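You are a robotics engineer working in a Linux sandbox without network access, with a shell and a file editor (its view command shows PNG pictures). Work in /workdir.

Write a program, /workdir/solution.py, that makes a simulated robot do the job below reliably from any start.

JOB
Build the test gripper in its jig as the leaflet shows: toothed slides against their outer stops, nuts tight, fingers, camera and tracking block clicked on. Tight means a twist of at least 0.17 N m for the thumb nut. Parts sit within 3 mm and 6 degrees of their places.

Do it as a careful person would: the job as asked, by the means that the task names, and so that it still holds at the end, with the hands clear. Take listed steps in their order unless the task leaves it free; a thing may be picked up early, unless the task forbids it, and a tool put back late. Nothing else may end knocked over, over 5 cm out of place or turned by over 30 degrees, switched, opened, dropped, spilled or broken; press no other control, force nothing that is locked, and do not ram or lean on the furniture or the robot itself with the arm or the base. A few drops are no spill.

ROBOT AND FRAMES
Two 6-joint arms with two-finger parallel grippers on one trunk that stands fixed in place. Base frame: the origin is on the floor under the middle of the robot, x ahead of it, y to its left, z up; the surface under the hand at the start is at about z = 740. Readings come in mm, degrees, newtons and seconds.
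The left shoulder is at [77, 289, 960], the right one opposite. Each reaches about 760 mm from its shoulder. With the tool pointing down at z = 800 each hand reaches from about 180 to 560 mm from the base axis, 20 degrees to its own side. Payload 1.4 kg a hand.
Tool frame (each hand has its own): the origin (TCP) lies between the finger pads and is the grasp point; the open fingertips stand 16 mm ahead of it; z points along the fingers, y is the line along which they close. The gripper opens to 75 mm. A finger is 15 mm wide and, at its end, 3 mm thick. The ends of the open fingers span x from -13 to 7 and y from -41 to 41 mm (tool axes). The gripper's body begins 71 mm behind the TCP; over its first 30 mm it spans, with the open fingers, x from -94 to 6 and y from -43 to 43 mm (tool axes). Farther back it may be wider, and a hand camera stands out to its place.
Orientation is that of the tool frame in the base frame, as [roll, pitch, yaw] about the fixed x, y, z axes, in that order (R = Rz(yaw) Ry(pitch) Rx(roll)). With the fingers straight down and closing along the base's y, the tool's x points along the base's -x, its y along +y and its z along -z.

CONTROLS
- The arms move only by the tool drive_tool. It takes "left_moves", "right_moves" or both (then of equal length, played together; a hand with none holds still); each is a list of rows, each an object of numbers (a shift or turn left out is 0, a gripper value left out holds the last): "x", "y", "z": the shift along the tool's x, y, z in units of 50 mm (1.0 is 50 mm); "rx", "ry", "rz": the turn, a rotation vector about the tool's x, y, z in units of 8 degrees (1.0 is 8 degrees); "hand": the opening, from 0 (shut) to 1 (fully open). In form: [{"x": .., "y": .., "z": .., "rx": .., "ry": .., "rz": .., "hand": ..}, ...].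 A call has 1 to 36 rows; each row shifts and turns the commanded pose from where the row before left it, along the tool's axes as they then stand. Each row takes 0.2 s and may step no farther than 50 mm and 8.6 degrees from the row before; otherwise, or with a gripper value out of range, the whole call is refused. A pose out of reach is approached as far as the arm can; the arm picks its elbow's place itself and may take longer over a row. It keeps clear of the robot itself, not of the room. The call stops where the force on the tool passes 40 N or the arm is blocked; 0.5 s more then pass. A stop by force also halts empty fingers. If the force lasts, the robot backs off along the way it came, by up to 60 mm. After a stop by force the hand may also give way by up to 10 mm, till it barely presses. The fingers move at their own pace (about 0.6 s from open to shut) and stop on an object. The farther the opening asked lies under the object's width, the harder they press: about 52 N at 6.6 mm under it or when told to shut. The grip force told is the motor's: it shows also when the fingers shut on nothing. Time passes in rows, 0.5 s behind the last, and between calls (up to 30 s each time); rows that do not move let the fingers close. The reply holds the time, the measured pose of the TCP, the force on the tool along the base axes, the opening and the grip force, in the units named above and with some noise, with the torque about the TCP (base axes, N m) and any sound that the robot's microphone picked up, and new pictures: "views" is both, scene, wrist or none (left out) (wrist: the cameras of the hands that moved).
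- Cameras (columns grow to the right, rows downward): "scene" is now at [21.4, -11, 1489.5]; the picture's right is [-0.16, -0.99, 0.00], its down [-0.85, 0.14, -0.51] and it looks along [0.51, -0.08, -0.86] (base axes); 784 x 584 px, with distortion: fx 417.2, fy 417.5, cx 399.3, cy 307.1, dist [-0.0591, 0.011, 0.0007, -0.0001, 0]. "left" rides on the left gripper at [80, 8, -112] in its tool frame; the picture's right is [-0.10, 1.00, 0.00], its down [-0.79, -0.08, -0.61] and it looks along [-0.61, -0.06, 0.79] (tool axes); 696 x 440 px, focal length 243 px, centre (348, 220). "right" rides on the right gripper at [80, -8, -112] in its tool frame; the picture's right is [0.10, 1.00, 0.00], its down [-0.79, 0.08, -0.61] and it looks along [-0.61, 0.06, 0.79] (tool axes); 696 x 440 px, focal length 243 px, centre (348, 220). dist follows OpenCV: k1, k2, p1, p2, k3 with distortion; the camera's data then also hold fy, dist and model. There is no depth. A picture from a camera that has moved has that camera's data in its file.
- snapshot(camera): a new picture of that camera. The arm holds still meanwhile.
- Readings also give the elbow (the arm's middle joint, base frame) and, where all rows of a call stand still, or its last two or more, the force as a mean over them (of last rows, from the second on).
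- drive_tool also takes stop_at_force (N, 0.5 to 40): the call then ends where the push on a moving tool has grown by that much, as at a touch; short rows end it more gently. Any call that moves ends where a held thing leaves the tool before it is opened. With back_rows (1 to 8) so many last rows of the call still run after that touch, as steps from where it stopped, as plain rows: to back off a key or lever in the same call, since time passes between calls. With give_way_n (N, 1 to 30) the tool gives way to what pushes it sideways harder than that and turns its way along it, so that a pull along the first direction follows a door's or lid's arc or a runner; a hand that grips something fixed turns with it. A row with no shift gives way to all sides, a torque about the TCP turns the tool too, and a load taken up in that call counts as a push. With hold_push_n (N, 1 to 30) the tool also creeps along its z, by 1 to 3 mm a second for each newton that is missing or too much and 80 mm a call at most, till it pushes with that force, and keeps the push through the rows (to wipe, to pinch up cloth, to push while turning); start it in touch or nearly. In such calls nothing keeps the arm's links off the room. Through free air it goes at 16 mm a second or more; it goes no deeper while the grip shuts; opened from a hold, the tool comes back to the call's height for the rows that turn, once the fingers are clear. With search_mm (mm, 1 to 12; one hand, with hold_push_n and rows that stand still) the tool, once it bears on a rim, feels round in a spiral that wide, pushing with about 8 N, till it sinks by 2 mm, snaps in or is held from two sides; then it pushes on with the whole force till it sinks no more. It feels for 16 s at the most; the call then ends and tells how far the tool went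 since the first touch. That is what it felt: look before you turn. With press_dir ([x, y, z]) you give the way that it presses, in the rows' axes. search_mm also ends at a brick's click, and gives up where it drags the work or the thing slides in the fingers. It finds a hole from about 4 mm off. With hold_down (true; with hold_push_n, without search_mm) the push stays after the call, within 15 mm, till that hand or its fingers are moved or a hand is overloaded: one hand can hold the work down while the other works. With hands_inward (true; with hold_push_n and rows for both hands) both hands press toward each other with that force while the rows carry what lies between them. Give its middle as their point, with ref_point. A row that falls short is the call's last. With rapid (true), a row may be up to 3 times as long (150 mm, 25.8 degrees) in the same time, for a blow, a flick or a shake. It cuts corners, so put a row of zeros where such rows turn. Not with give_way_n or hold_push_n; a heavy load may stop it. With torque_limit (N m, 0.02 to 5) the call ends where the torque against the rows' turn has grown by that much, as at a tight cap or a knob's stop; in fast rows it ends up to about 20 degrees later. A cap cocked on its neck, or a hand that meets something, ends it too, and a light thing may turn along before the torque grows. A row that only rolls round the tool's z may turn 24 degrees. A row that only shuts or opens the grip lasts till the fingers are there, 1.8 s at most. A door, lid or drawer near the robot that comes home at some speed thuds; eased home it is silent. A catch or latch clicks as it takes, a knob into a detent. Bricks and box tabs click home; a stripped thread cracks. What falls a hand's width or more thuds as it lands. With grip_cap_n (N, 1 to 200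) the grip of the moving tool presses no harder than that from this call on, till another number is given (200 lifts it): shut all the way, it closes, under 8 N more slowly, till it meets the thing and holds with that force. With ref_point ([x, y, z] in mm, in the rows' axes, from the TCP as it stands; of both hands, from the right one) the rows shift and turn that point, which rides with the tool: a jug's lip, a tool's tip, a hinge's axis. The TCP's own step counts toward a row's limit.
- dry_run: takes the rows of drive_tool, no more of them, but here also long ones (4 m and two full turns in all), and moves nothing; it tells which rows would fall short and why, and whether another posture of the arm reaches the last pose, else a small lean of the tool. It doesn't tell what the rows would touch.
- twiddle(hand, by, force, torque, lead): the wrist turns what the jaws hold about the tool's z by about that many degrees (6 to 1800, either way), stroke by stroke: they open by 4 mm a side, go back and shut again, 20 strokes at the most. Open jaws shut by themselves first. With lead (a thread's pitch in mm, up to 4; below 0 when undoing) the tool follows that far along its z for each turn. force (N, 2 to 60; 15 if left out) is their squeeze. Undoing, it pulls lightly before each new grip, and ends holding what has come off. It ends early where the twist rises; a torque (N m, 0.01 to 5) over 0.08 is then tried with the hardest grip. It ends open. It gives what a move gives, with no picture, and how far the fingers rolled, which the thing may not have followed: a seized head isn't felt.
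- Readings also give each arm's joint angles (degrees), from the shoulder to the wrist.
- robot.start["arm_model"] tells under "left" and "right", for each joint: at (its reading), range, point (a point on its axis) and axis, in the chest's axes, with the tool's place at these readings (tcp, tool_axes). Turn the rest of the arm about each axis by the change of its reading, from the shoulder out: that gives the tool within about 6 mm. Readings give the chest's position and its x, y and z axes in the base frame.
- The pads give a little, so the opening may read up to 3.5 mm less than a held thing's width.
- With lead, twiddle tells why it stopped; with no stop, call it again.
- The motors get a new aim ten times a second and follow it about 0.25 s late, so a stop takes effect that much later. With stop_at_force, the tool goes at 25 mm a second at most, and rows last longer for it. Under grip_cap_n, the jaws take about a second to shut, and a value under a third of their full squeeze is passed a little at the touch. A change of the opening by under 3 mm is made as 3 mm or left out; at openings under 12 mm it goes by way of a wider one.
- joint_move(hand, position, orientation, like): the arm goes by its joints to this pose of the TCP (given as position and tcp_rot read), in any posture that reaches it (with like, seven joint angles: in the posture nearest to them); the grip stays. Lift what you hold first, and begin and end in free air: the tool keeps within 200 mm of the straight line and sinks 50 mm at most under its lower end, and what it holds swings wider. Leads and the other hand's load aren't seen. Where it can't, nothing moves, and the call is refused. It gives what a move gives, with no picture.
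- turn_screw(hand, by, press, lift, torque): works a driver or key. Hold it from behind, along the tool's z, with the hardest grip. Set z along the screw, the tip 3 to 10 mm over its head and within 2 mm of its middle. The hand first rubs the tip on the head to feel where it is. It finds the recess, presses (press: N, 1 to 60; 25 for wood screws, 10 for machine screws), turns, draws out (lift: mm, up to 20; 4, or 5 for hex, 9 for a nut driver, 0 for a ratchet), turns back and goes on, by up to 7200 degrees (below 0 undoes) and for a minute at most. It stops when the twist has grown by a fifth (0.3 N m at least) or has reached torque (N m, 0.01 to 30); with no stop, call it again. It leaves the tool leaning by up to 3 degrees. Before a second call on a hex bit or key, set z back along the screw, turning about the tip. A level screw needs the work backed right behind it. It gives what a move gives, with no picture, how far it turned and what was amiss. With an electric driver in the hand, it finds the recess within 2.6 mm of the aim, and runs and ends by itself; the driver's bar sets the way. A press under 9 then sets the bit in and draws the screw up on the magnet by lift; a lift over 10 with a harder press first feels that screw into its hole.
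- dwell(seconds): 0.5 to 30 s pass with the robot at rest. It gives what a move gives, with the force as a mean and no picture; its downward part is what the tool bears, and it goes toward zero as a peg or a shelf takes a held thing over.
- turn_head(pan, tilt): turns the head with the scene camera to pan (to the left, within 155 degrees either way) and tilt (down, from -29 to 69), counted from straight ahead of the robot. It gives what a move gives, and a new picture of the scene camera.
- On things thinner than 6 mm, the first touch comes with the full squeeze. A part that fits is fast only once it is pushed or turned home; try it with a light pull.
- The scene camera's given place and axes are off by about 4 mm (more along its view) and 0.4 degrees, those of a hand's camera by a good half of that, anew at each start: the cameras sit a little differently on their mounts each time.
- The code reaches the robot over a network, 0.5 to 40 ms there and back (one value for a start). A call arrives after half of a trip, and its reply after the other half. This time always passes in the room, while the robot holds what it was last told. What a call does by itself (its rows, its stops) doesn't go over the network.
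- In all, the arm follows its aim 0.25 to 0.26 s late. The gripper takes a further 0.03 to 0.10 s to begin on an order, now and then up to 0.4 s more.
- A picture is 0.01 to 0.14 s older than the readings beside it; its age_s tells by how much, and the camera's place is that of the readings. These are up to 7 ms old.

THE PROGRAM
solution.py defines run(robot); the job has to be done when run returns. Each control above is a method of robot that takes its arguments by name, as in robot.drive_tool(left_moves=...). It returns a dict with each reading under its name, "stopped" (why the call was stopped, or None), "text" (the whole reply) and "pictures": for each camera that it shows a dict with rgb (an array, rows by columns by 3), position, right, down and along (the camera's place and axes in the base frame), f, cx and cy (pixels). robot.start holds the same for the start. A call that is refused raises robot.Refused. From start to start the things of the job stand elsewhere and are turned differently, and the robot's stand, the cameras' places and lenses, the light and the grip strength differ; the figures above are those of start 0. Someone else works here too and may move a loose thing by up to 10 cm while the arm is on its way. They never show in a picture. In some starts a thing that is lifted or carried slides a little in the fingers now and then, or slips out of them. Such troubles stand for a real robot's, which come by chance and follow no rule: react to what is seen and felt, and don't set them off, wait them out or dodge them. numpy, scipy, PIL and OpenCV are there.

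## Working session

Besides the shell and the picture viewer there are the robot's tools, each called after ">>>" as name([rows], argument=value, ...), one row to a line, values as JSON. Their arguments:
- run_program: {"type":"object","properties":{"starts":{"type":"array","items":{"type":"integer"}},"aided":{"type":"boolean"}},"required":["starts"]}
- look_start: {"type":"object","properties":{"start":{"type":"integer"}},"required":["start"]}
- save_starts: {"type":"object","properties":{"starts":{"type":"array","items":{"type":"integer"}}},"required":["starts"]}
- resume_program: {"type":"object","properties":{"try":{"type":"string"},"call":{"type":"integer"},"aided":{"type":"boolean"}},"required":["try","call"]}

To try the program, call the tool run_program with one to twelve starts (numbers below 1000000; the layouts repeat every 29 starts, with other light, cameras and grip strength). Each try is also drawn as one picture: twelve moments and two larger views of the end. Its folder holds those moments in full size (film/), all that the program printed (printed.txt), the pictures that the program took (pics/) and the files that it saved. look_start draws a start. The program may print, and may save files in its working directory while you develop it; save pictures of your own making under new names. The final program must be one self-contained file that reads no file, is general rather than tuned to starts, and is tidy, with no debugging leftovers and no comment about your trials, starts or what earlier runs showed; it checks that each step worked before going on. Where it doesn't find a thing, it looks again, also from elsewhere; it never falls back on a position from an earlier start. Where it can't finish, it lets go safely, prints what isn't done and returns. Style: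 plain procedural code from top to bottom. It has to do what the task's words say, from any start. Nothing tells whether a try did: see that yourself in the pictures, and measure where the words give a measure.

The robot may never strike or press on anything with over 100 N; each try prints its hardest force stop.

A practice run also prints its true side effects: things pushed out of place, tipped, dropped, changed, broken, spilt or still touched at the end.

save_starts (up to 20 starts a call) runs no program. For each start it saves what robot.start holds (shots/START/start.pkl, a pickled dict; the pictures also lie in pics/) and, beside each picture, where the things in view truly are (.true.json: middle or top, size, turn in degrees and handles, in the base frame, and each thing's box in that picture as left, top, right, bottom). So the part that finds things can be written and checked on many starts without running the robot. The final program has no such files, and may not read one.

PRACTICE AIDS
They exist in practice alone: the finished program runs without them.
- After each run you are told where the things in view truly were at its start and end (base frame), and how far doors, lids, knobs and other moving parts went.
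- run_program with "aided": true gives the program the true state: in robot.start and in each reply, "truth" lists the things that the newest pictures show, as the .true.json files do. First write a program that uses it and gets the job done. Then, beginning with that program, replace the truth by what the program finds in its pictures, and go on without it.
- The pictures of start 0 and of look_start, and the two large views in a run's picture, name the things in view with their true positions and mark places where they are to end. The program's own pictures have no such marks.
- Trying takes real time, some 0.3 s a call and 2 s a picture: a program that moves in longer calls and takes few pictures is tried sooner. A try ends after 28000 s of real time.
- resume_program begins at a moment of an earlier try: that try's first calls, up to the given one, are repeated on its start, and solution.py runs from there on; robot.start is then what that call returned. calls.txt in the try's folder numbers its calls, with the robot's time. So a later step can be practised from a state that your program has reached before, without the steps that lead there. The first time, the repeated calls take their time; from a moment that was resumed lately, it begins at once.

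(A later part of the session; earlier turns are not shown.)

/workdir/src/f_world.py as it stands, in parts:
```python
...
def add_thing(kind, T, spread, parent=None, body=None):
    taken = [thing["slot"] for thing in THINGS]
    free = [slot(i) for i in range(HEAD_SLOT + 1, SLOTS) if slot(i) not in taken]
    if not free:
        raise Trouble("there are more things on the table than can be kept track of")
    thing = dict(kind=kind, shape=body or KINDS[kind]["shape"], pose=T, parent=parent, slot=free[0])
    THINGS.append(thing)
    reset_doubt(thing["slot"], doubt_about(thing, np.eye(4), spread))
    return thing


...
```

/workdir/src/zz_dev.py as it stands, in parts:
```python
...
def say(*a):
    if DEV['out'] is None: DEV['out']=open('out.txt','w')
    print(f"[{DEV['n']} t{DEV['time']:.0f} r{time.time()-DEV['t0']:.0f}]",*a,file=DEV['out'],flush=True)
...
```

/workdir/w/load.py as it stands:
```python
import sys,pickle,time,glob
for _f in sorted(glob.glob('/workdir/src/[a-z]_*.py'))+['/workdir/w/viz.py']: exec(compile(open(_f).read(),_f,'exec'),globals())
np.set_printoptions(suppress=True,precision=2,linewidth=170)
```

>>> run_program(starts=[0,1,2,3,4,5,6,7])

```text
start 0: the program ran to its end; ended at 206 s after 90 calls; force stops 0; side effects: none; picture: runs/047_start0/film.png
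truly, at the start (base frame, mm): servo motor middle [341.0, -209.0, 766.0], turned 135.0 degrees; driver card middle [615.0, -264.0, 762.0], turned -90.0 degrees; guide deck middle [688.0, 214.0, 752.0], turned -138.0 degrees; brass pinion middle [502.0, 133.0, 749.0], turned -148.0 degrees; toothed slide middle [422.0, -191.0, 753.0], turned 32.0 degrees; toothed slide middle [359.0, -365.0, 753.0], turned -116.0 degrees; slotted cover middle [396.0, 163.0, 748.0], turned 18.0 degrees; rubber fingertip middle [346.0, -150.0, 749.0], turned -43.0 degrees; rubber fingertip middle [670.0, -91.0, 749.0], turned -125.0 degrees; thumb nut middle [460.0, -68.0, 748.0], turned -145.0 degrees; gripper finger middle [545.0, -303.0, 748.0], turned -102.0 degrees; thumb nut middle [387.0, -92.0, 748.0], turned 98.0 degrees; gripper finger middle [538.0, -441.0, 748.0], turned 98.0 degrees; wrist camera middle [475.0, -410.0, 752.0], turned 175.0 degrees; tracking block middle [491.0, 211.0, 752.0], turned 39.0 degrees; tennis ball middle [389.0, 310.0, 777.0], turned -92.0 degrees
truly, at the end (base frame, mm): servo motor middle [544.0, -80.0, 776.0], turned -89.0 degrees; driver card middle [615.0, -264.0, 762.0], turned -90.0 degrees; guide deck middle [688.0, 214.0, 752.0], turned -138.0 degrees; brass pinion middle [502.0, 133.0, 749.0], turned -148.0 degrees; toothed slide middle [422.0, -191.0, 753.0], turned 32.0 degrees; toothed slide middle [359.0, -365.0, 753.0], turned -116.0 degrees; slotted cover middle [396.0, 163.0, 748.0], turned 18.0 degrees; rubber fingertip middle [346.0, -150.0, 749.0], turned -43.0 degrees; rubber fingertip middle [670.0, -91.0, 749.0], turned -125.0 degrees; thumb nut middle [460.0, -68.0, 748.0], turned -145.0 degrees; gripper finger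 middle [545.0, -303.0, 748.0], turned -102.0 degrees; thumb nut middle [387.0, -92.0, 748.0], turned 98.0 degrees; tracking block middle [491.0, 211.0, 752.0], turned 39.0 degrees; gripper housing middle [545.0, -70.0, 779.0], turned -90.0 degrees; gripper leaflet middle [880.0, -62.0, 873.0], turned -87.0 degrees; tennis ball middle [389.0, 310.0, 777.0], turned -92.0 degrees
Trouble: the servo does not sit right.

start 1: the program ran to its end; ended at 2092 s after 1244 calls; force stops 0; side effects: none; picture: runs/047_start1/film.png
truly, at the start (base frame, mm): servo motor middle [469.0, 337.0, 766.0], turned 31.0 degrees; driver card middle [565.0, -164.0, 762.0], turned -90.0 degrees; guide deck middle [630.0, 305.0, 752.0], turned -179.0 degrees; brass pinion middle [438.0, 280.0, 749.0], turned -162.0 degrees; toothed slide middle [308.0, -115.0, 753.0], turned 87.0 degrees; toothed slide middle [389.0, -154.0, 753.0], turned -72.0 degrees; slotted cover middle [636.0, 80.0, 748.0], turned 60.0 degrees; rubber fingertip middle [327.0, -257.0, 749.0], turned 153.0 degrees; rubber fingertip middle [436.0, -248.0, 749.0], turned 61.0 degrees; thumb nut middle [325.0, 151.0, 748.0], turned 24.0 degrees; gripper finger middle [656.0, -189.0, 748.0], turned -105.0 degrees; thumb nut middle [297.0, -32.0, 748.0], turned 36.0 degrees; gripper finger middle [603.0, -277.0, 751.0], turned 89.0 degrees; wrist camera middle [495.0, -158.0, 752.0], turned 62.0 degrees; tracking block middle [439.0, 457.0, 752.0], turned -127.0 degrees; gripper housing middle [495.0, 30.0, 779.0], turned -90.0 degrees
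truly, at the end (base frame, mm): guide deck middle [495.0, 30.0, 786.0], turned 90.0 degrees; slotted cover middle [495.0, 30.0, 807.0], turned 90.0 degrees; rubber fingertip middle [379.0, -3.0, 751.0], turned 105.0 degrees; rubber fingertip middle [396.0, 281.0, 749.0], turned 177.0 degrees; thumb nut middle [533.0, 30.0, 812.0], turned 42.0 degrees; gripper finger middle [495.0, -6.0, 832.0], turned -90.0 degrees; thumb nut middle [457.0, 30.0, 812.0], turned -22.0 degrees; gripper finger middle [495.0, 65.0, 832.0], turned 88.0 degrees; wrist camera middle [495.0, -40.0, 789.0], turned -91.0 degrees; tracking block middle [496.0, 100.0, 786.0], turned -91.0 degrees; tennis ball middle [547.0, 480.0, 777.0], turned -121.0 degrees; small grey dish middle [547.0, 480.0, 750.0], turned -121.0 degrees
The servo is in place.
The driver card is in place.
The guide deck is in place.
The pinion is in place.
The left slide is in place.
The right slide is in place.
The cover is in place.
Trouble: the left arm was stopped: it fell short.
The far thumb nut is in place.
The near thumb nut is in place.
The tracking block is in place.
The wrist camera is in place.
Trouble: the right arm was stopped: stopped in row 4 (right hand): the held thing left the tool; the commanded pose is now the measured one.
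The left finger is in place.
The right finger is in place.
Trouble: the left arm was stopped: it fell short.
Trouble: the tip is not where it was.
Trouble: the left fingertip does not go in.
Trouble: the left fingertip does not go in.
Trouble: the left arm was stopped: stopped in row 10 (left hand): the arm was blocked; the commanded pose is now the measured one.
Trouble: the left fingertip does not go in.
Trouble: the left fingertip does not go in.
Stopped, as too many tries have failed. Not done: left fingertip, right fingertip.

start 2: the program ran to its end; ended at 1673 s after 976 calls; force stops 0; side effects: none; picture: runs/047_start2/film.png
truly, at the start (base frame, mm): servo motor middle [365.0, 228.0, 766.0], turned 83.0 degrees; driver card middle [615.0, -264.0, 762.0], turned -90.0 degrees; guide deck middle [408.0, 48.0, 752.0], turned 68.0 degrees; brass pinion middle [417.0, 338.0, 749.0], turned 13.0 degrees; toothed slide middle [496.0, -272.0, 753.0], turned 32.0 degrees; toothed slide middle [527.0, -416.0, 753.0], turned 123.0 degrees; slotted cover middle [619.0, 89.0, 748.0], turned 177.0 degrees; rubber fingertip middle [415.0, -243.0, 749.0], turned -100.0 degrees; rubber fingertip middle [424.0, -130.0, 749.0], turned -11.0 degrees; thumb nut middle [461.0, -173.0, 748.0], turned -161.0 degrees; gripper finger middle [599.0, -358.0, 753.0], turned 131.0 degrees; thumb nut middle [344.0, -147.0, 748.0], turned 63.0 degrees; gripper finger middle [639.0, -411.0, 751.0], turned -86.0 degrees; wrist camera middle [453.0, -332.0, 752.0], turned 14.0 degrees; tracking block middle [364.0, 171.0, 752.0], turned 165.0 degrees; gripper housing middle [545.0, -70.0, 779.0], turned -90.0 degrees
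truly, at the end (base frame, mm): guide deck middle [544.0, -70.0, 786.0], turned 90.0 degrees; toothed slide middle [552.0, -54.0, 804.0], turned 90.0 degrees; toothed slide middle [537.0, -87.0, 804.0], turned -92.0 degrees; slotted cover middle [545.0, -70.0, 807.0], turned 90.0 degrees; rubber fingertip middle [415.0, -243.0, 749.0], turned -100.0 degrees; rubber fingertip middle [424.0, -130.0, 749.0], turned -11.0 degrees; thumb nut middle [583.0, -70.0, 812.0], turned -161.0 degrees; gripper finger middle [545.0, -35.0, 832.0], turned 90.0 degrees; thumb nut middle [507.0, -70.0, 812.0], turned 15.0 degrees; gripper finger middle [639.0, -411.0, 751.0], turned -86.0 degrees; wrist camera middle [544.0, -140.0, 789.0], turned -90.0 degrees; tracking block middle [545.0, 0.0, 786.0], turned -92.0 degrees; tennis ball middle [535.0, 351.0, 777.0], turned -71.0 degrees; small grey dish middle [535.0, 351.0, 750.0], turned -71.0 degrees
The servo is in place.
The driver card is in place.
The guide deck is in place.
Trouble: the pinion does not go in.
The pinion is in place.
The left slide is in place.
The right slide is in place.
The cover is in place.
The far thumb nut is in place.
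The near thumb nut is in place.
The tracking block is in place.
The wrist camera is in place.
The left finger is in place.
Trouble: no way was found to take the right finger.
Trouble: no way was found to take the right finger.
Trouble: no way was found to take the right finger.
Trouble: no way was found to take the right finger.
Trouble: no way was found to take the right finger.
Trouble: no way was found to take the right finger.
Trouble: no way was found to take the right finger.
Stopped, as too many tries have failed. Not done: right finger, left fingertip, right fingertip.

start 3: the program ran to its end; ended at 2066 s after 1180 calls; force stops 1, the hardest at 40 N; side effects: none; picture: runs/047_start3/film.png
truly, at the start (base frame, mm): servo motor middle [418.0, 111.0, 766.0], turned -140.0 degrees; driver card middle [565.0, -214.0, 762.0], turned -90.0 degrees; guide deck middle [627.0, 260.0, 752.0], turned -88.0 degrees; brass pinion middle [381.0, 397.0, 749.0], turned 154.0 degrees; toothed slide middle [344.0, -213.0, 753.0], turned -127.0 degrees; toothed slide middle [475.0, -385.0, 753.0], turned 127.0 degrees; slotted cover middle [657.0, 12.0, 748.0], turned -166.0 degrees; rubber fingertip middle [303.0, -356.0, 749.0], turned 104.0 degrees; rubber fingertip middle [504.0, -180.0, 749.0], turned 42.0 degrees; thumb nut middle [357.0, -26.0, 748.0], turned 100.0 degrees; gripper finger middle [630.0, -277.0, 748.0], turned -140.0 degrees; thumb nut middle [404.0, -127.0, 748.0], turned 81.0 degrees; gripper finger middle [631.0, -385.0, 748.0], turned -155.0 degrees; wrist camera middle [412.0, -317.0, 752.0], turned -179.0 degrees; tracking block middle [396.0, 51.0, 752.0], turned -112.0 degrees; tennis ball middle [491.0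, 393.0, 777.0], turned -86.0 degrees
truly, at the end (base frame, mm): guide deck middle [495.0, -20.0, 786.0], turned -90.0 degrees; slotted cover middle [495.0, -20.0, 807.0], turned -90.0 degrees; rubber fingertip middle [365.0, -6.0, 747.0], turned -57.0 degrees; rubber fingertip middle [399.0, 253.0, 749.0], turned 0.0 degrees; thumb nut middle [457.0, -20.0, 812.0], turned 39.0 degrees; gripper finger middle [495.0, 15.0, 832.0], turned 90.0 degrees; thumb nut middle [533.0, -21.0, 812.0], turned 25.0 degrees; gripper finger middle [495.0, -56.0, 832.0], turned -91.0 degrees; wrist camera middle [495.0, -90.0, 789.0], turned -91.0 degrees; tracking block middle [496.0, 50.0, 786.0], turned -89.0 degrees; tennis ball middle [491.0, 393.0, 777.0], turned -86.0 degrees; small grey dish middle [491.0, 393.0, 750.0], turned -86.0 degrees
The servo is in place.
The driver card is in place.
The guide deck is in place.
The pinion is in place.
The left slide is in place.
The right slide is in place.
The cover is in place.
The far thumb nut is in place.
The near thumb nut is in place.
The tracking block is in place.
The wrist camera is in place.
Trouble: the right arm was stopped: it fell short.
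The left finger is in place.
The right finger is in place.
Trouble: the right arm was stopped: stopped in row 9 (right hand): the arm was blocked; the commanded pose is now the measured one.
Trouble: the left arm was stopped: stopped in row 10 (left hand): the arm was blocked; the commanded pose is now the measured one.
Trouble: the left fingertip does not go in.
Trouble: the left fingertip does not go in.
Trouble: the jaws did not get round the tip.
Trouble: the left arm was stopped: stopped in row 9 (left hand): the arm was blocked; the commanded pose is now the measured one.
Trouble: the left arm was stopped: stopped in row 10 (left hand): the arm was blocked; the commanded pose is now the measured one.
Stopped, as too many tries have failed. Not done: left fingertip, right fingertip.

start 4: the program ran to its end; ended at 1896 s after 1097 calls; force stops 1, the hardest at 40 N; side effects: none; picture: runs/047_start4/film.png
truly, at the start (base frame, mm): servo motor middle [398.0, 325.0, 766.0], turned 130.0 degrees; driver card middle [565.0, -214.0, 762.0], turned -90.0 degrees; guide deck middle [390.0, 194.0, 752.0], turned 175.0 degrees; brass pinion middle [398.0, 17.0, 749.0], turned -144.0 degrees; toothed slide middle [317.0, -224.0, 753.0], turned -52.0 degrees; toothed slide middle [363.0, -319.0, 753.0], turned -130.0 degrees; slotted cover middle [585.0, 319.0, 748.0], turned -101.0 degrees; rubber fingertip middle [356.0, -60.0, 749.0], turned -71.0 degrees; rubber fingertip middle [487.0, -145.0, 749.0], turned 166.0 degrees; thumb nut middle [402.0, 84.0, 748.0], turned -171.0 degrees; gripper finger middle [650.0, -240.0, 748.0], turned -37.0 degrees; thumb nut middle [386.0, -109.0, 748.0], turned 133.0 degrees; gripper finger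 middle [645.0, -349.0, 748.0], turned -144.0 degrees; wrist camera middle [457.0, -285.0, 752.0], turned 100.0 degrees; tracking block middle [490.0, 186.0, 752.0], turned -5.0 degrees; gripper housing middle [495.0, -20.0, 779.0], turned -90.0 degrees
truly, at the end (base frame, mm): guide deck middle [495.0, -20.0, 786.0], turned 90.0 degrees; brass pinion middle [495.0, -20.0, 800.0], turned 174.0 degrees; toothed slide middle [504.0, -5.0, 804.0], turned 90.0 degrees; toothed slide middle [487.0, -36.0, 804.0], turned -90.0 degrees; slotted cover middle [495.0, -20.0, 807.0], turned -91.0 degrees; rubber fingertip middle [396.0, 269.0, 749.0], turned -2.0 degrees; rubber fingertip middle [610.0, 62.0, 747.0], turned -125.0 degrees; thumb nut middle [533.0, -20.0, 812.0], turned 87.0 degrees; gripper finger middle [496.0, 14.0, 832.0], turned 90.0 degrees; thumb nut middle [457.0, -20.0, 812.0], turned 162.0 degrees; gripper finger middle [495.0, -55.0, 832.0], turned -91.0 degrees; wrist camera middle [495.0, -90.0, 789.0], turned -90.0 degrees; tracking block middle [495.0, 50.0, 786.0], turned -90.0 degrees; gripper housing middle [495.0, -20.0, 779.0], turned -90.0 degrees; gripper leaflet middle [769.0, 77.0, 873.0], turned -88.0 degrees
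Trouble: the jaws did not get round the servo.
The servo is in place.
The driver card is in place.
The guide deck is in place.
The pinion is in place.
The left slide is in place.
The right slide is in place.
The cover is in place.
The far thumb nut is in place.
The near thumb nut is in place.
Trouble: the block is not where it was.
Trouble: the block is not where it was.
The tracking block is in place.
Trouble: the camera is not where it was.
The wrist camera is in place.
The left finger is in place.
The right finger is in place.
Trouble: the left fingertip does not go in.
Trouble: the left fingertip does not go in.
Trouble: the left arm was stopped: stopped in row 3 (left hand): the held thing left the tool; the commanded pose is now the measured one.
Trouble: no place was found to set the tip down.
Trouble: no place was found to set the tip down.
Trouble: no place was found to set the tip down.
Trouble: no place was found to set the tip down.
Stopped, as too many tries have failed. Not done: left fingertip, right fingertip.

start 5: the program ran to its end; ended at 406 s after 223 calls; force stops 0; side effects: none; picture: runs/047_start5/film.png
truly, at the start (base frame, mm): servo motor middle [357.0, 282.0, 766.0], turned 46.0 degrees; driver card middle [615.0, -164.0, 762.0], turned -90.0 degrees; guide deck middle [397.0, 137.0, 752.0], turned -97.0 degrees; brass pinion middle [529.0, 306.0, 749.0], turned 125.0 degrees; toothed slide middle [465.0, -190.0, 753.0], turned -30.0 degrees; toothed slide middle [458.0, -353.0, 753.0], turned -41.0 degrees; slotted cover middle [698.0, 6.0, 748.0], turned 87.0 degrees; rubber fingertip middle [681.0, -160.0, 749.0], turned 62.0 degrees; rubber fingertip middle [441.0, -127.0, 749.0], turned 42.0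 degrees; thumb nut middle [327.0, 43.0, 748.0], turned 162.0 degrees; gripper finger middle [600.0, -241.0, 753.0], turned 3.0 degrees; thumb nut middle [434.0, -5.0, 748.0], turned -15.0 degrees; gripper finger middle [660.0, -387.0, 748.0], turned 82.0 degrees; wrist camera middle [396.0, -272.0, 752.0], turned -157.0 degrees; tracking block middle [484.0, 163.0, 752.0], turned -60.0 degrees; tennis ball middle [485.0, 417.0, 777.0], turned -83.0 degrees
truly, at the end (base frame, mm): servo motor middle [545.0, 20.0, 776.0], turned -90.0 degrees; driver card middle [399.0, 267.0, 743.0], turned -30.0 degrees; guide deck middle [397.0, 137.0, 752.0], turned -97.0 degrees; brass pinion middle [529.0, 306.0, 749.0], turned 125.0 degrees; toothed slide middle [465.0, -190.0, 753.0], turned -30.0 degrees; toothed slide middle [458.0, -353.0, 753.0], turned -41.0 degrees; slotted cover middle [698.0, 6.0, 748.0], turned 87.0 degrees; rubber fingertip middle [681.0, -160.0, 749.0], turned 62.0 degrees; rubber fingertip middle [441.0, -127.0, 749.0], turned 42.0 degrees; thumb nut middle [327.0, 43.0, 748.0], turned 162.0 degrees; gripper finger middle [600.0, -241.0, 753.0], turned 3.0 degrees; thumb nut middle [434.0, -5.0, 748.0], turned -15.0 degrees; gripper finger middle [660.0, -387.0, 748.0], turned 82.0 degrees; wrist camera middle [396.0, -272.0, 752.0], turned -157.0 degrees; tracking block middle [484.0, 163.0, 752.0], turned -60.0 degrees; tennis ball middle [485.0, 417.0, 777.0], turned -83.0 degrees
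The servo is in place.
Trouble: the driver card does not go in.
Trouble: no way was found to take the driver card.
Trouble: no way was found to take the driver card.
Trouble: no way was found to take the driver card.
Trouble: no way was found to take the driver card.
Trouble: no way was found to take the driver card.
Trouble: no way was found to take the driver card.
Stopped, as too many tries have failed. Not done: driver card, guide deck, pinion, left slide, right slide, cover, far thumb nut, near thumb nut, tracking block, wrist camera, left finger, right finger, left fingertip, right fingertip.

start 6: the program ran to its end; ended at 200 s after 88 calls; force stops 0; side effects: none; picture: runs/047_start6/film.png
truly, at the start (base frame, mm): servo motor middle [397.0, 122.0, 766.0], turned 85.0 degrees; driver card middle [565.0, -114.0, 762.0], turned -90.0 degrees; guide deck middle [413.0, 247.0, 752.0], turned -102.0 degrees; brass pinion middle [306.0, 351.0, 749.0], turned -136.0 degrees; toothed slide middle [397.0, -82.0, 753.0], turned -166.0 degrees; toothed slide middle [338.0, -234.0, 753.0], turned -70.0 degrees; slotted cover middle [621.0, 284.0, 748.0], turned -112.0 degrees; rubber fingertip middle [405.0, -8.0, 749.0], turned 139.0 degrees; rubber fingertip middle [678.0, -4.0, 749.0], turned 52.0 degrees; thumb nut middle [325.0, 71.0, 748.0], turned -33.0 degrees; gripper finger middle [612.0, -47.0, 748.0], turned 29.0 degrees; thumb nut middle [360.0, 4.0, 748.0], turned -65.0 degrees; gripper finger middle [497.0, -307.0, 748.0], turned -31.0 degrees; wrist camera middle [315.0, -162.0, 752.0], turned 61.0 degrees; tracking block middle [589.0, 94.0, 752.0], turned -157.0 degrees; tennis ball middle [416.0, 400.0, 777.0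], turned -63.0 degrees
truly, at the end (base frame, mm): servo motor middle [495.0, 70.0, 776.0], turned -90.0 degrees; driver card middle [565.0, -114.0, 762.0], turned -90.0 degrees; guide deck middle [413.0, 247.0, 752.0], turned -102.0 degrees; brass pinion middle [306.0, 351.0, 749.0], turned -136.0 degrees; toothed slide middle [397.0, -82.0, 753.0], turned -166.0 degrees; toothed slide middle [338.0, -234.0, 753.0], turned -70.0 degrees; slotted cover middle [621.0, 284.0, 748.0], turned -112.0 degrees; rubber fingertip middle [405.0, -8.0, 749.0], turned 139.0 degrees; rubber fingertip middle [678.0, -4.0, 749.0], turned 52.0 degrees; thumb nut middle [325.0, 71.0, 748.0], turned -33.0 degrees; gripper finger middle [612.0, -47.0, 748.0], turned 29.0 degrees; thumb nut middle [360.0, 4.0, 748.0], turned -65.0 degrees; gripper finger middle [497.0, -307.0, 748.0], turned -31.0 degrees; wrist camera middle [315.0, -162.0, 752.0], turned 61.0 degrees; tracking block middle [589.0, 94.0, 752.0], turned -157.0 degrees; gripper housing middle [495.0, 80.0, 779.0], turned -90.0 degrees
Trouble: the servo does not sit right.

start 7: the program ran to its end; ended at 395 s after 213 calls; force stops 0; side effects: none; picture: runs/047_start7/film.png
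truly, at the start (base frame, mm): servo motor middle [410.0, 266.0, 766.0], turned 144.0 degrees; driver card middle [565.0, -114.0, 762.0], turned -90.0 degrees; guide deck middle [614.0, 108.0, 752.0], turned -178.0 degrees; brass pinion middle [301.0, 342.0, 749.0], turned -109.0 degrees; toothed slide middle [316.0, -185.0, 753.0], turned 109.0 degrees; toothed slide middle [480.0, -221.0, 753.0], turned 143.0 degrees; slotted cover middle [566.0, 319.0, 748.0], turned 152.0 degrees; rubber fingertip middle [564.0, -302.0, 749.0], turned -49.0 degrees; rubber fingertip middle [398.0, 120.0, 749.0], turned -105.0 degrees; thumb nut middle [351.0, 216.0, 748.0], turned 121.0 degrees; gripper finger middle [584.0, -193.0, 753.0], turned -138.0 degrees; thumb nut middle [309.0, 21.0, 748.0], turned 144.0 degrees; gripper finger middle [443.0, -293.0, 748.0], turned -127.0 degrees; wrist camera middle [384.0, -175.0, 752.0], turned -144.0 degrees; tracking block middle [471.0, 278.0, 752.0], turned -2.0 degrees; tennis ball middle [452.0, 521.0, 777.0], turned -75.0 degrees
truly, at the end (base frame, mm): guide deck middle [495.0, 80.0, 787.0], turned 90.0 degrees; brass pinion middle [495.0, 80.0, 800.0], turned 1.0 degrees; toothed slide middle [503.0, 97.0, 804.0], turned 90.0 degrees; toothed slide middle [464.0, -138.0, 753.0], turned 120.0 degrees; slotted cover middle [566.0, 319.0, 748.0], turned 152.0 degrees; rubber fingertip middle [564.0, -302.0, 749.0], turned -49.0 degrees; rubber fingertip middle [398.0, 120.0, 749.0], turned -105.0 degrees; thumb nut middle [351.0, 216.0, 748.0], turned 121.0 degrees; gripper finger middle [584.0, -193.0, 753.0], turned -138.0 degrees; thumb nut middle [309.0, 21.0, 748.0], turned 144.0 degrees; gripper finger middle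 [443.0, -293.0, 748.0], turned -127.0 degrees; wrist camera middle [384.0, -175.0, 752.0], turned -144.0 degrees; tracking block middle [471.0, 278.0, 752.0], turned -2.0 degrees; gripper housing middle [495.0, 80.0, 779.0], turned -90.0 degrees; tennis ball middle [452.0, 521.0, 777.0], turned -75.0 degrees; small grey dish middle [452.0, 521.0, 750.0], turned -75.0 degrees
The servo is in place.
The driver card is in place.
The guide deck is in place.
The pinion is in place.
The left slide is in place.
Trouble: the slide is not where it was.
```

```bash
cd /workdir && cat >> src/zz_dev.py <<'E'
def print(*a): say('PRINT',*a)
E
sed -i "/say('TROUBLE',trouble)/d" src/m_job.py
for s in 0 6 7; do ./o 047_start$s 200 | tail -22 | grep -v '^    \|^  File.*line 24[56]'; done
```

```text
[82 t193 r190]   pushed 0 [-0.95 -0.36  7.34 -0.45  0.04 -0.07] [ 0.6  0.7 -0.4]
[85 t196 r193]   seated? True [-0.44 -0.73 -2.98 -0.58 -0.08  0.33]
[85 t196 r193] TROUBLE the servo does not sit right
[90 t206 r199]   search seat (0.7450952304867916, (0.9805825242718447, 0.6866666666666666), array([-0.29,  0.15,  0.64,  0.55,  0.27,  0.75]))
[90 t206 r200] Traceback (most recent call last):
  File "solution.py", line 2399, in run
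  File "solution.py", line 2280, in keep_trying
  File "solution.py", line 2374, in do_step
  File "solution.py", line 2365, in is_seated
KeyError: 'seen'

[90 t206 r200] END
[80 t186 r188]   pushed 0 [-0.23 -0.51  7.63 -0.13  0.02 -0.05] [-0.1 -1.  -0.1]
[83 t190 r190]   seated? True [-0.27 -0.12 -3.34 -0.21  0.27  0.06]
[83 t190 r190] TROUBLE the servo does not sit right
[88 t200 r197]   search seat (0.7356000169613195, (0.8878048780487805, 0.6833333333333333), array([-0.73,  1.02,  0.44,  0.53,  0.9 ,  0.82]))
[88 t200 r197] Traceback (most recent call last):
  File "solution.py", line 2399, in run
  File "solution.py", line 2280, in keep_trying
  File "solution.py", line 2374, in do_step
  File "solution.py", line 2365, in is_seated
KeyError: 'seen'

[88 t200 r197] END
[206 t382 r323]   seated? True [ 257.57  -35.79  -51.05   -0.07   -0.26 -126.53]
[206 t382 r323] right slide plan right chain 1 cost 18.1 w 9.9 27.9 27.9 grip [ 0.  0. 25.] tcp [ 8.22 -0.   32.46] lean 40 q [ 31.  54.  64.  38.  56. -50.]
[209 t387 r325] TROUBLE the slide is not where it was
[213 t395 r331]   recognise [ 463. -135.  750.] 991 [3] -> ('slide', array([0., 0., 1.])) 1.1
[213 t395 r331] Traceback (most recent call last):
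  File "solution.py", line 2399, in run
  File "solution.py", line 2280, in keep_trying
  File "solution.py", line 2374, in do_step
  File "solution.py", line 2365, in is_seated
KeyError: 'seen'

[213 t395 r331] END
```

```bash
cd /workdir && sed -i 's/parent=parent, slot=free\[0\])/parent=parent, slot=free[0], seen=None)/' src/f_world.py && ./o 047_start5 170 | sed -n '/CHECKPOINT s1 /,$p' | grep -v 'hover' | head -30; ./o 047_start4 170 | sed -n '/CHECKPOINT s13 /,$p' | grep -v 'hover' | head -50
```

```text
[102 t215 r202] CHECKPOINT s1 call 102
[104 t220 r206]   seated? True [220.97  69.5   -4.99  -0.54  -3.49  -0.49]
[104 t220 r206] driver card plan right chain 1 cost 16.2 w 8 26 20 grip [ 0.  0. 31.] tcp [ 0.   -8.22 38.46] lean 40 q [ 42.  60.  62.  22. 113.  35.]
[109 t229 r210]   at grasp: miss [ 0.57 -0.18  1.66  0.49  0.12 -0.25] lag [ 0.26 -0.48  0.36  0.17  0.42  0.29]
[111 t233 r212]   at grasp: miss [ 0.53  0.81  0.26  0.02  0.2  -0.11] lag [ 0.27 -0.41  0.26  0.3   0.37  0.28]
[112 t234 r213]   width 7.0 8 58.8
[114 t236 r214]    SLID card [-0.34 -0.87 -1.41  0.4   0.14  2.14] 0.5675135205159019 0.7281109298000122
[114 t236 r214]   in hand True [-0.26 -0.48 -0.85  0.6   0.11  2.11] [0.3  2.76 0.9  1.   0.51 0.61]
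[123 t248 r224]   dip [-0.7   0.57 22.97  0.04  0.12  0.  ]
[129 t255 r229]   dip [-0.66 -0.03 22.98 -0.01 -0.05  0.24]
[133 t259 r233]   dip [-0.58 -0.84 23.01 -0.09 -0.38  0.16]
[137 t263 r236]   dip [-1.28  3.24 23.95  0.56  0.46  0.32]
[145 t272 r244]   dip [-0.57  0.59 23.26 -0.01 -0.33  0.  ]
[151 t279 r250]   dip [-0.07  1.01 23.63  0.26  0.24 -0.01]
[155 t283 r253]   dip [-0.36 -0.99 23.3   0.5   0.3   0.45]
[159 t287 r256]   dip [-1.    5.9  23.98  0.55  0.39 -0.12]
[165 t294 r262]   dip [-0.28 -0.75 23.17  0.14 -0.18 -0.09]
[173 t303 r270]   dip [-0.73  4.5  23.97  0.7   0.58 -0.19]
[177 t307 r273]   dip [-0.23 -0.04 23.13  0.41  0.41  0.06]
[185 t316 r282]   dip [-1.07  2.92 24.03  0.27  0.07  0.22]
[185 t316 r282] TROUBLE the driver card does not go in
[189 t324 r286]    SLID card [ 0.25 -1.17 -1.75 -5.43 -0.16 -1.45] 0.6597238153695083 0.7477441289748723
[200 t343 r300]   recognise [471. 427. 750.] 7043 [1 3] -> None 1.2
[200 t343 r301]   recognise [384. 265. 750.] 946 [1 5] -> ('card', array([-0.99,  0.  ,  0.12])) 1.2
[202 t348 r303]   search seat (0.3966457648467919, (0.957983193277311, 0.39666666666666667), array([-2.53, -2.24, -2.3 , -0.47,  1.13, -0.36]))
[202 t348 r303]   seated? None [202.74 131.12  -8.46 -43.24  74.46  49.12]
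[202 t348 r304] TROUBLE no way was found to take the driver card
[206 t358 r310]   search seat (0.40077925895628597, (0.5133333333333333, 1.0), array([ 3.52,  4.19, 32.79, -0.27, -1.09,  1.24]))
[206 t358 r310]   seated? None [202.77 131.16  -8.46 -43.25  74.44  49.13]
[206 t358 r311] TROUBLE no way was found to take the driver card
[820 t1509 r1191] CHECKPOINT s13 call 820
[822 t1514 r1194] left fingertip plan left chain 1 cost 10.4 w 14 32 32 grip [ 0.  0. 10.] tcp [-0.    6.8  18.78] lean 30 q [ 38.  44.  71.  39. 109.  32.]
[827 t1524 r1198]   at grasp: miss [ 0.92  1.58  1.22 -0.22 -0.03  0.31] lag [ 0.07 -0.43  0.15  0.1   0.29  0.17]
[829 t1528 r1200]   at grasp: miss [-1.18 -0.95 -0.61  0.08 -0.37 -0.01] lag [ 0.09 -0.46  0.1   0.06  0.47  0.15]
[830 t1530 r1201]   width 12.7 14 60.0
[832 t1532 r1202]    SLID tip [ 0.02 -1.    1.84 -0.39 -0.11 -0.04] 0.163316833425308 0.6454630328261914
[832 t1532 r1202]    SLID tip [ 0.02 -0.97  1.85 -0.38 -0.12 -0.03] 0.1686282930328634 0.6453004231790599
[832 t1532 r1202]   in hand True [ 0.03 -0.14  0.69 -0.01 -0.12 -0.04] [0.41 1.89 0.93 1.2  1.63 1.84]
[843 t1546 r1218]   dip [-0.48 -0.26 15.39 -0.27  0.01  0.  ]
[851 t1556 r1226]   dip [-1.15 -2.68 13.68 -0.32  0.04  0.25]
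[859 t1566 r1235]   dip [-0.54 -2.07 15.07 -0.85  0.1   0.39]
[863 t1571 r1240]   dip [-0.28 -3.48 13.16 -0.3  -0.06  0.24]
[869 t1578 r1246]   dip [-0.47 -2.6  13.36 -0.74  0.19  0.4 ]
[875 t1585 r1253]   dip [-1.86 -0.67 14.72 -0.14 -0.07  0.26]
[881 t1592 r1259]   dip [-0.62  1.36 14.8  -0.69  0.19  0.1 ]
[885 t1597 r1264]   dip [-0.85 -3.82 13.88 -0.55  0.04  0.31]
[893 t1607 r1273]   dip [ 0.89 -1.04 14.6  -0.59  0.18  0.33]
[899 t1614 r1279]   dip [-0.61 -4.27 13.38 -0.62 -0.34  0.27]
[903 t1619 r1285]   dip [-1.53 -0.17 14.83 -0.38  0.09  0.28]
[907 t1623 r1290]   dip [-0.05 -3.94 13.52 -0.91  0.05  0.08]
[907 t1623 r1290] TROUBLE the left fingertip does not go in
[919 t1645 r1301]   search seat (0.40512553120100936, (0.0, 0.8566666666666667), array([ 1.73,  2.27,  0.79, -0.2 ,  0.38,  5.29]))
[919 t1645 r1301] left fingertip plan right chain 1 cost 15.1 w 22 40 40 grip [ 0.  0. 10.] tcp [ 8.22 -0.   17.46] lean 40 q [ 27.  48.  67.  43.  54. -53.]
[925 t1658 r1306]   at grasp: miss [-1.67  0.09 -0.86  0.01 -0.22  0.04] lag [ 0.22 -0.14 -0.09  0.54  0.41  0.31]
[927 t1662 r1308]   at grasp: miss [-0.27 -0.43 -0.43  0.14 -0.21  0.05] lag [ 0.22 -0.22 -0.02  0.5   0.51  0.32]
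[928 t1664 r1309]   width 20.1 22 59.9
[930 t1666 r1310]   in hand True [-0.12  0.05 -0.19  0.16 -0.24  0.06] [0.4  0.33 0.29 1.03 0.92 1.37]
[939 t1679 r1320]   dip [-0.7   0.61 13.95  0.14  0.71  0.09]
[943 t1683 r1323]   dip [-1.44  0.43 13.95  0.07  0.5   0.05]
[949 t1689 r1328]   dip [-0.8   1.75 15.43  0.13  0.37 -0.39]
[955 t1696 r1333]   dip [-2.71  0.56 14.6   0.11  0.15 -0.  ]
[961 t1702 r1339]   dip [-0.06 -1.13 15.93  0.11  0.31  0.05]
[969 t1712 r1347]   dip [ 0.07  1.42 16.06  0.08 -0.05 -0.12]
[981 t1726 r1356]   dip [ 1.4   0.75 15.93  0.28  0.43  0.06]
[985 t1730 r1360]   dip [-3.25  0.68 14.38  0.39  0.16  0.02]
[989 t1734 r1364]   dip [ 0.36 -0.47 16.02  0.43  0.27 -0.1 ]
[993 t1738 r1368]   dip [-2.47  1.46 15.33  0.02  0.32 -0.11]
[997 t1742 r1372]   dip [ 0.85 -0.06 16.08  0.11  0.32 -0.29]
[1001 t1747 r1376]   dip [-3.12 -1.54 15.84  0.28  0.45 -0.  ]
[1001 t1747 r1376] TROUBLE the left fingertip does not go in
[1013 t1770 r1389]   search seat (0.5216780397693878, (0.0, 1.0), array([-2.36, -7.34, 12.68,  0.79, -2.75,  1.65]))
[1013 t1770 r1389] left fingertip plan left chain 1 cost 10.1 w 14 32 32 grip [ 0.  0. 10.] tcp [ 0.   -6.8  18.78] lean 30 q [ 38.  44.  72.  38. 108.  32.]
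[1018 t1780 r1393]   at grasp: miss [-1.04 -3.32 -0.85  0.28  0.11  0.1 ] lag [-0.23 -0.19  0.27  0.17 -0.24 -0.27]
[1020 t1784 r1395]   at grasp: miss [-0.57 -1.86 -0.88  0.12  0.16 -0.16] lag [-0.12 -0.29  0.22  0.35 -0.22 -0.13]
[1022 t1788 r1396]   at grasp: miss [ 0.31  0.76 -0.35 -0.42  0.29 -0.14] lag [-0.09 -0.32  0.17  0.58 -0.01  0.01]
[1023 t1789 r1396]   TEXT stopped in row 1 (left hand): the force on the tool passed its limit at 40 N (the readings are from after the stop); the commanded pose is now t
[1023 t1789 r1396]   width 15.6 14 4.9
[1025 t1791 r1398]    SLID tip [ 0.35 -1.98 -5.89 -1.19 -0.78  0.13] 0.46357156677262806 0.7311939280762106
[1025 t1791 r1398]    SLID tip [ 0.34 -1.99 -5.88 -1.24 -0.76  0.13] 0.46447709486663225 0.7320787437562127
[1025 t1791 r1398]   in hand True [ 0.33 -1.4  -6.   -0.95 -0.78  0.08] [0.25 1.86 0.97 1.24 1.06 1.29]
```

```bash
cd /workdir && python3 w/v.py 047_4 tip 28 937 939 943 961 985 && cp w/a.png w/b.png && python3 w/v.py 047_5 card 35 121 123 133 159
```

```text
(no output)
```

View /workdir/w/b.png

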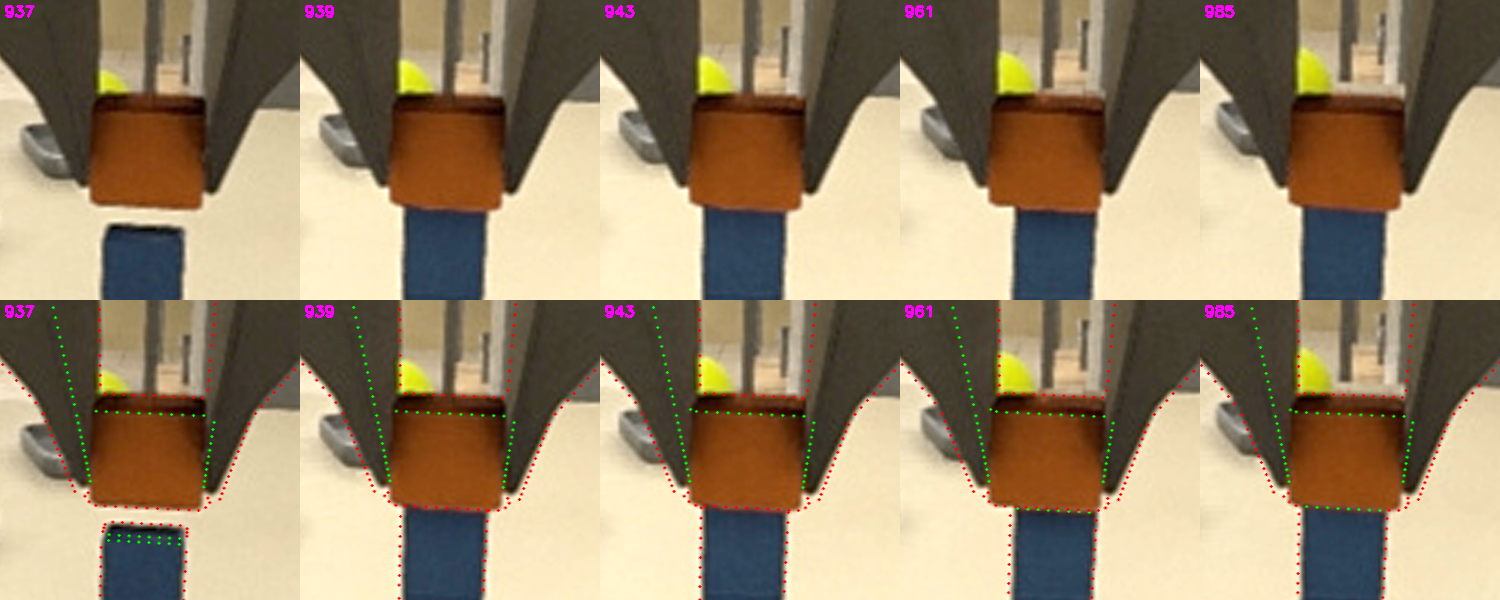

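View /workdir/w/a.png

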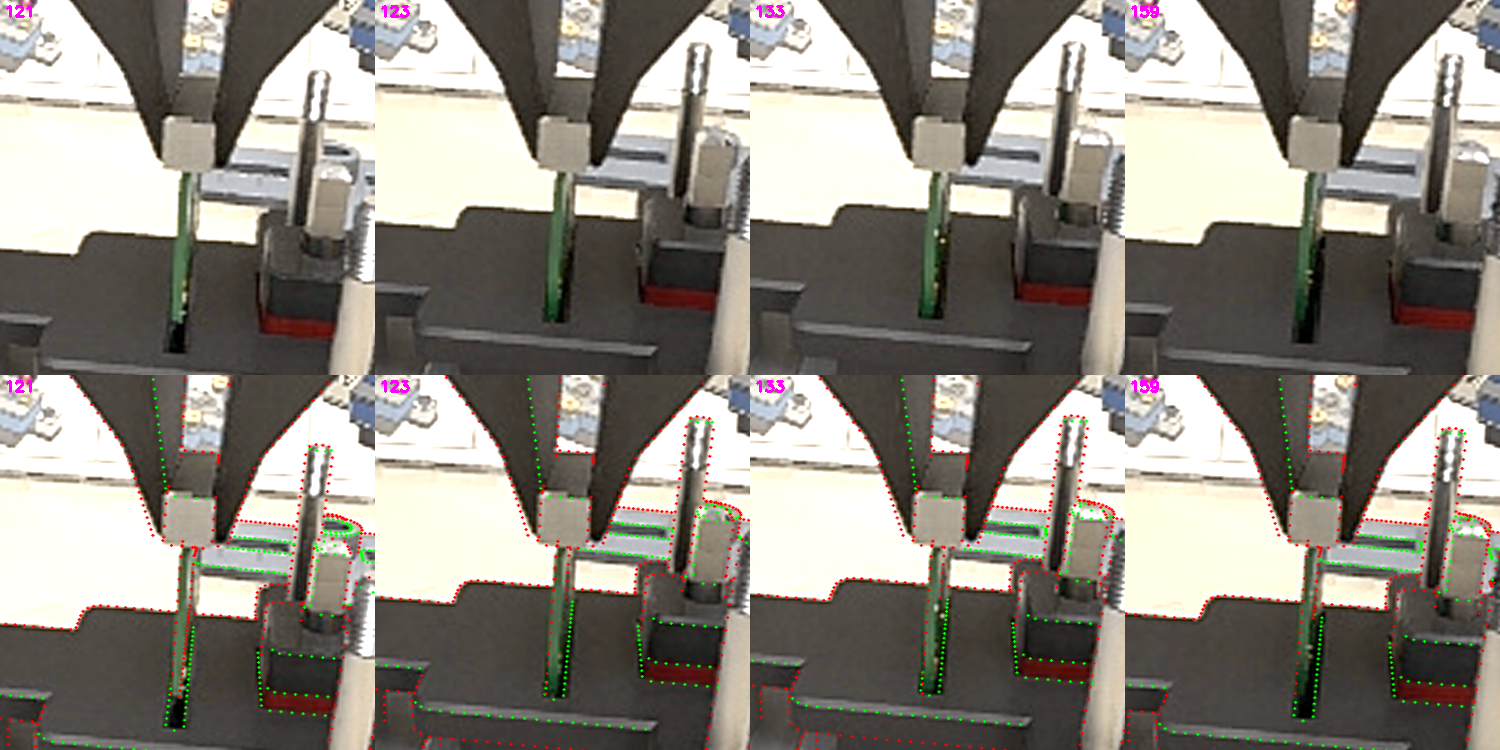

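```bash
cd /workdir && ls w/*.png | head -40; ./o 047_start1 170 | sed -n '/CHECKPOINT s13 /,$p' | grep -v 'hover\|SLID' | grep -v 'dip' | head -40; for s in 1 3; do ./o 047_start$s 170 | sed -n '/CHECKPOINT s13 /,$p' | grep 'dip' | awk '{gsub(/[\[\]]/," "); printf "(%s %s %s) ", $5,$6,$7}' | cut -c1-900; echo; done
```

```text
w/a.png
w/b.png
w/ov0.png
w/ov1.png
w/ov2.png
w/ov3.png
w/ov4.png
[780 t1446 r1202] CHECKPOINT s13 call 780
[782 t1451 r1204] left fingertip plan left chain 1 cost 17.8 w 22 40 40 grip [ 0.  0. 10.] tcp [ 8.22 -0.   17.46] lean 40 q [ 19.  41.  79.  43.  50. -61.]
[783 t1459 r1205]   TEXT None ["left hand out of reach, approached as far as the arm can: row 34 (row 34: the arm would meet the robot's body; short by 25.0 mm and 1.0 de
[784 t1460 r1206] TROUBLE the left arm was stopped: it fell short
[786 t1467 r1208] left fingertip plan right chain 1 cost 21.1 w 14 32 32 grip [ 0.  0. 10.] tcp [-0.   10.15 19.76] lean 40 q [ 45.  48.  68.  33. 115.  40.]
[789 t1472 r1210] TROUBLE the tip is not where it was
[793 t1478 r1213]   recognise [ 398. -305.  750.] 465 [4] -> ('tip', array([0., 0., 1.])) 0.6
[793 t1478 r1214] left fingertip plan left chain 1 cost 23.4 w 14 32 32 grip [ 0.  0. 10.] tcp [ 0.   -9.39 15.92] lean 50 q [ 36.  26. 112.  -5. 114.  30.]
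[799 t1494 r1218]   at grasp: miss [ 0.52 -1.47 -0.23  0.05  0.26  0.01] lag [-0.15 -0.77  0.83 -0.37 -0.23 -0.02]
[801 t1498 r1219]   at grasp: miss [ 0.04 -0.74 -0.07  0.19  0.07 -0.16] lag [-0.14 -0.77  0.81 -0.23 -0.29 -0.02]
[802 t1499 r1220]   width 12.6 14 55.4
[804 t1501 r1221]   in hand True [-0.1   0.29  0.34  0.37  0.23 -0.09] [0.29 0.7  0.3  0.85 1.19 1.28]
[867 t1563 r1281] TROUBLE the left fingertip does not go in
[879 t1590 r1294]   search seat (0.45752952924507706, (0.0, 0.9233333333333333), array([-1.42,  5.8 , -0.68,  1.4 , -0.38, -0.29]))
[879 t1590 r1295] left fingertip plan left chain 1 cost 20.8 w 14 32 32 grip [ 0.  0. 10.] tcp [ 0.   -4.2   9.22] lean 80 q [ 40.  37. 133. -69. 127.  14.]
[884 t1602 r1299]   at grasp: miss [-0.18 -0.29 -1.95 -0.17 -0.08  0.13] lag [ 0.21 -0.56 -0.08  0.18  0.3   0.34]
[886 t1606 r1301]   at grasp: miss [ 0.24 -0.54 -1.99 -0.06 -0.22  0.16] lag [ 0.22 -0.81  0.16  0.09  0.36  0.26]
[888 t1611 r1303]   at grasp: miss [-0.17 -0.09 -2.15  0.52 -0.41 -0.04] lag [ 0.2  -0.77 -0.25  0.75  0.25  0.29]
[889 t1612 r1304]   width 12.6 14 54.7
[891 t1614 r1305]   in hand True [ 0.22  1.94 -0.47 -0.6  -0.69 -0.13] [0.18 0.54 0.29 0.98 1.07 1.1 ]
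[954 t1689 r1382] TROUBLE the left fingertip does not go in
[966 t1719 r1396]   search seat (0.41820824586411337, (0.0, 0.7766666666666666), array([ 0.66,  2.55, -2.66,  0.27,  0.65,  1.58]))
[966 t1719 r1398] left fingertip plan right chain 2 cost 1.3 w 14 32 32 grip [ 0.  0. 10.] tcp [-0.   1.5 18. ] lean 0 q [ 55.  57.  71.  51.  87. -93.]
[972 t1732 r1401]   at grasp: miss [ 0.02 -1.56  1.22  0.32 -0.01  0.12] lag [ 0.08 -0.37 -0.15  0.37 -0.22  0.19]
[974 t1737 r1403]   at grasp: miss [ 0.38  0.28  0.77 -0.16  0.15 -0.11] lag [ 0.08 -0.33 -0.09  0.2  -0.33  0.09]
[975 t1738 r1403]   width 12.6 14 55.0
[977 t1740 r1404]   in hand True [-0.05 -0.55  0.85 -0.25  0.06  0.19] [0.29 0.43 0.6  0.81 1.1  1.14]
[987 t1758 r1413]   set down True [-0.29 -0.3   0.97 -0.24  0.18  0.63]
[987 t1758 r1414] left fingertip plan left chain 1 cost 7.9 w 14 32 32 grip [ 0.  0. 10.] tcp [ 0.   -5.17 19.82] lean 20 q [29. 43. 72. 46. 97. 32.]
[993 t1775 r1418]   at grasp: miss [ 2.36  0.16 -0.23 -0.38  0.26  0.16] lag [ 0.13 -0.41  0.13 -0.04  0.31  0.23]
[995 t1779 r1420]   at grasp: miss [ 0.65  0.48 -0.44 -0.03  0.28  0.04] lag [ 0.09 -0.45  0.17  0.04  0.32  0.22]
[996 t1781 r1420]   width 12.6 14 55.4
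[998 t1783 r1422]   in hand None [ 0.01  0.86 -0.16  0.28 -0.01  0.  ] [0.39 0.58 0.51 1.28 1.41 1.41]
[1029 t1820 r1462]   pushed 0 [ 1.29  0.22 -0.32  0.12  0.14  0.18] [ 1.1 -0.1  2.4]
[1031 t1823 r1466]   pushed 6 [ 1.34  0.56 -0.2   0.57  0.39  0.09] [-0.9 -0.8  1. ]
[1033 t1826 r1470]   pushed 14 [ 1.37  0.74 -0.24  0.94  0.42 -0.11] [-0.9  0.   1.1]
[1035 t1829 r1475]   pushed 18 [ 1.39  0.95 -0.14  0.98  0.5  -0.22] [ 0.7 -0.7  1.3]
[1037 t1832 r1481]   pushed 22 [ 1.47  0.94 -0.07  1.26  0.47 -0.15] [ 3.  -3.1  3.5]
[1039 t1836 r1487]   pushed 27 [ 1.57  0.95 -0.16  1.27  0.64 -0.09] [-1.1  0.   1.6]
[1040 t1839 r1491]   TEXT stopped in row 10 (left hand): the arm was blocked; the commanded pose is now the measured one ['stopped in row 10 (left hand): the arm was bloc
(1.78 1.43 16.07) (0.86 2.18 15.3) (0.75 0.85 14.99) (1.2 3.75 16.53) (0.52 2.15 15.65) (1.91 2.68 16.13) (1.55 0.03 16.05) (1.61 5.04 16.55) (0.39 0.32 14.28) (3.05 3.97 16.5) (1.53 1. 16.05) (0.44 3.63 16.16) (0.7 0.14 15.15) (0.72 0.55 15.32) (1.7 -1.14 16.59) (0.67 3.28 17.72) (0.55 0.88 15.46) (0.96 0.05 15.74) (1.85 -2. 16.25) (1.11 4.15 17.24) (0.16 -0.1 15.36) (2.17 2.73 17.23) (0.9 0.11 15.81) (0.93 2.99 17.22) (0.67 1.27 14.18) (-0.45 0.35 15.22) (-0.16 -1.37 15.1) (0.94 1.52 14.31) (-0.69 1.79 15.06) (1.2 -0.2 9.14) (0.72 0.75 14.4) (0.62 0.55 14.68) (-0.77 0.07 16.13) (1.92 0.07 14.21) (0.25 1.36 15.27) (0.98 0.41 14.35) (-3.06 0.11 16.2) (3.94 0.13 15.97) (-1.36 1.19 16.3) (1.44 -1.36 16.31) (-1.65 -0.14 16.25) (1.88 2.17 15.83) (-0.49 -0.13 10.97) (-0.22 -0.74 14.12) (-0.21 0.22 10.8) (-0.51 -1.85 15.54) (0.28 -0.72 14.11) (-1.26 -1.07 15.21) (-0.28 2.6 16.12) (-0.24 -2.71 

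(0.37 -1.41 12.79) (-0.26 0.73 10.03) (0.58 0.66 14.26) (0.42 0.42 13.95) (-0.55 1.09 14.7) (1.74 0.17 14.41) (0.9 1.45 15.08) (1.07 -0.1 15.68) (-1.71 0.69 15.84) (4.32 0.18 15.62) (-1.11 1.29 15.9) (2.17 -1.35 15.88) (0.47 0.72 14.54) (2.79 1.8 15.6) (-2.1 -2.23 22.33) (1.13 -2.34 18.73) (2.09 -3.31 21.12) (-2.81 -1.41 18.53) (-0.96 -2.4 19.99) (-3.72 0.71 17.14) (1.92 -0.81 18.26) (-3.31 -0. 17.21) (0.73 -2.09 17.94) (-2.51 1.27 17.16) (-0.99 -0.54 17.32) (-2.36 -0.34 17.18) (-0.68 -0.14 12.31) (0.25 1.44 13.55) (-0.33 0.21 8.01) 
```

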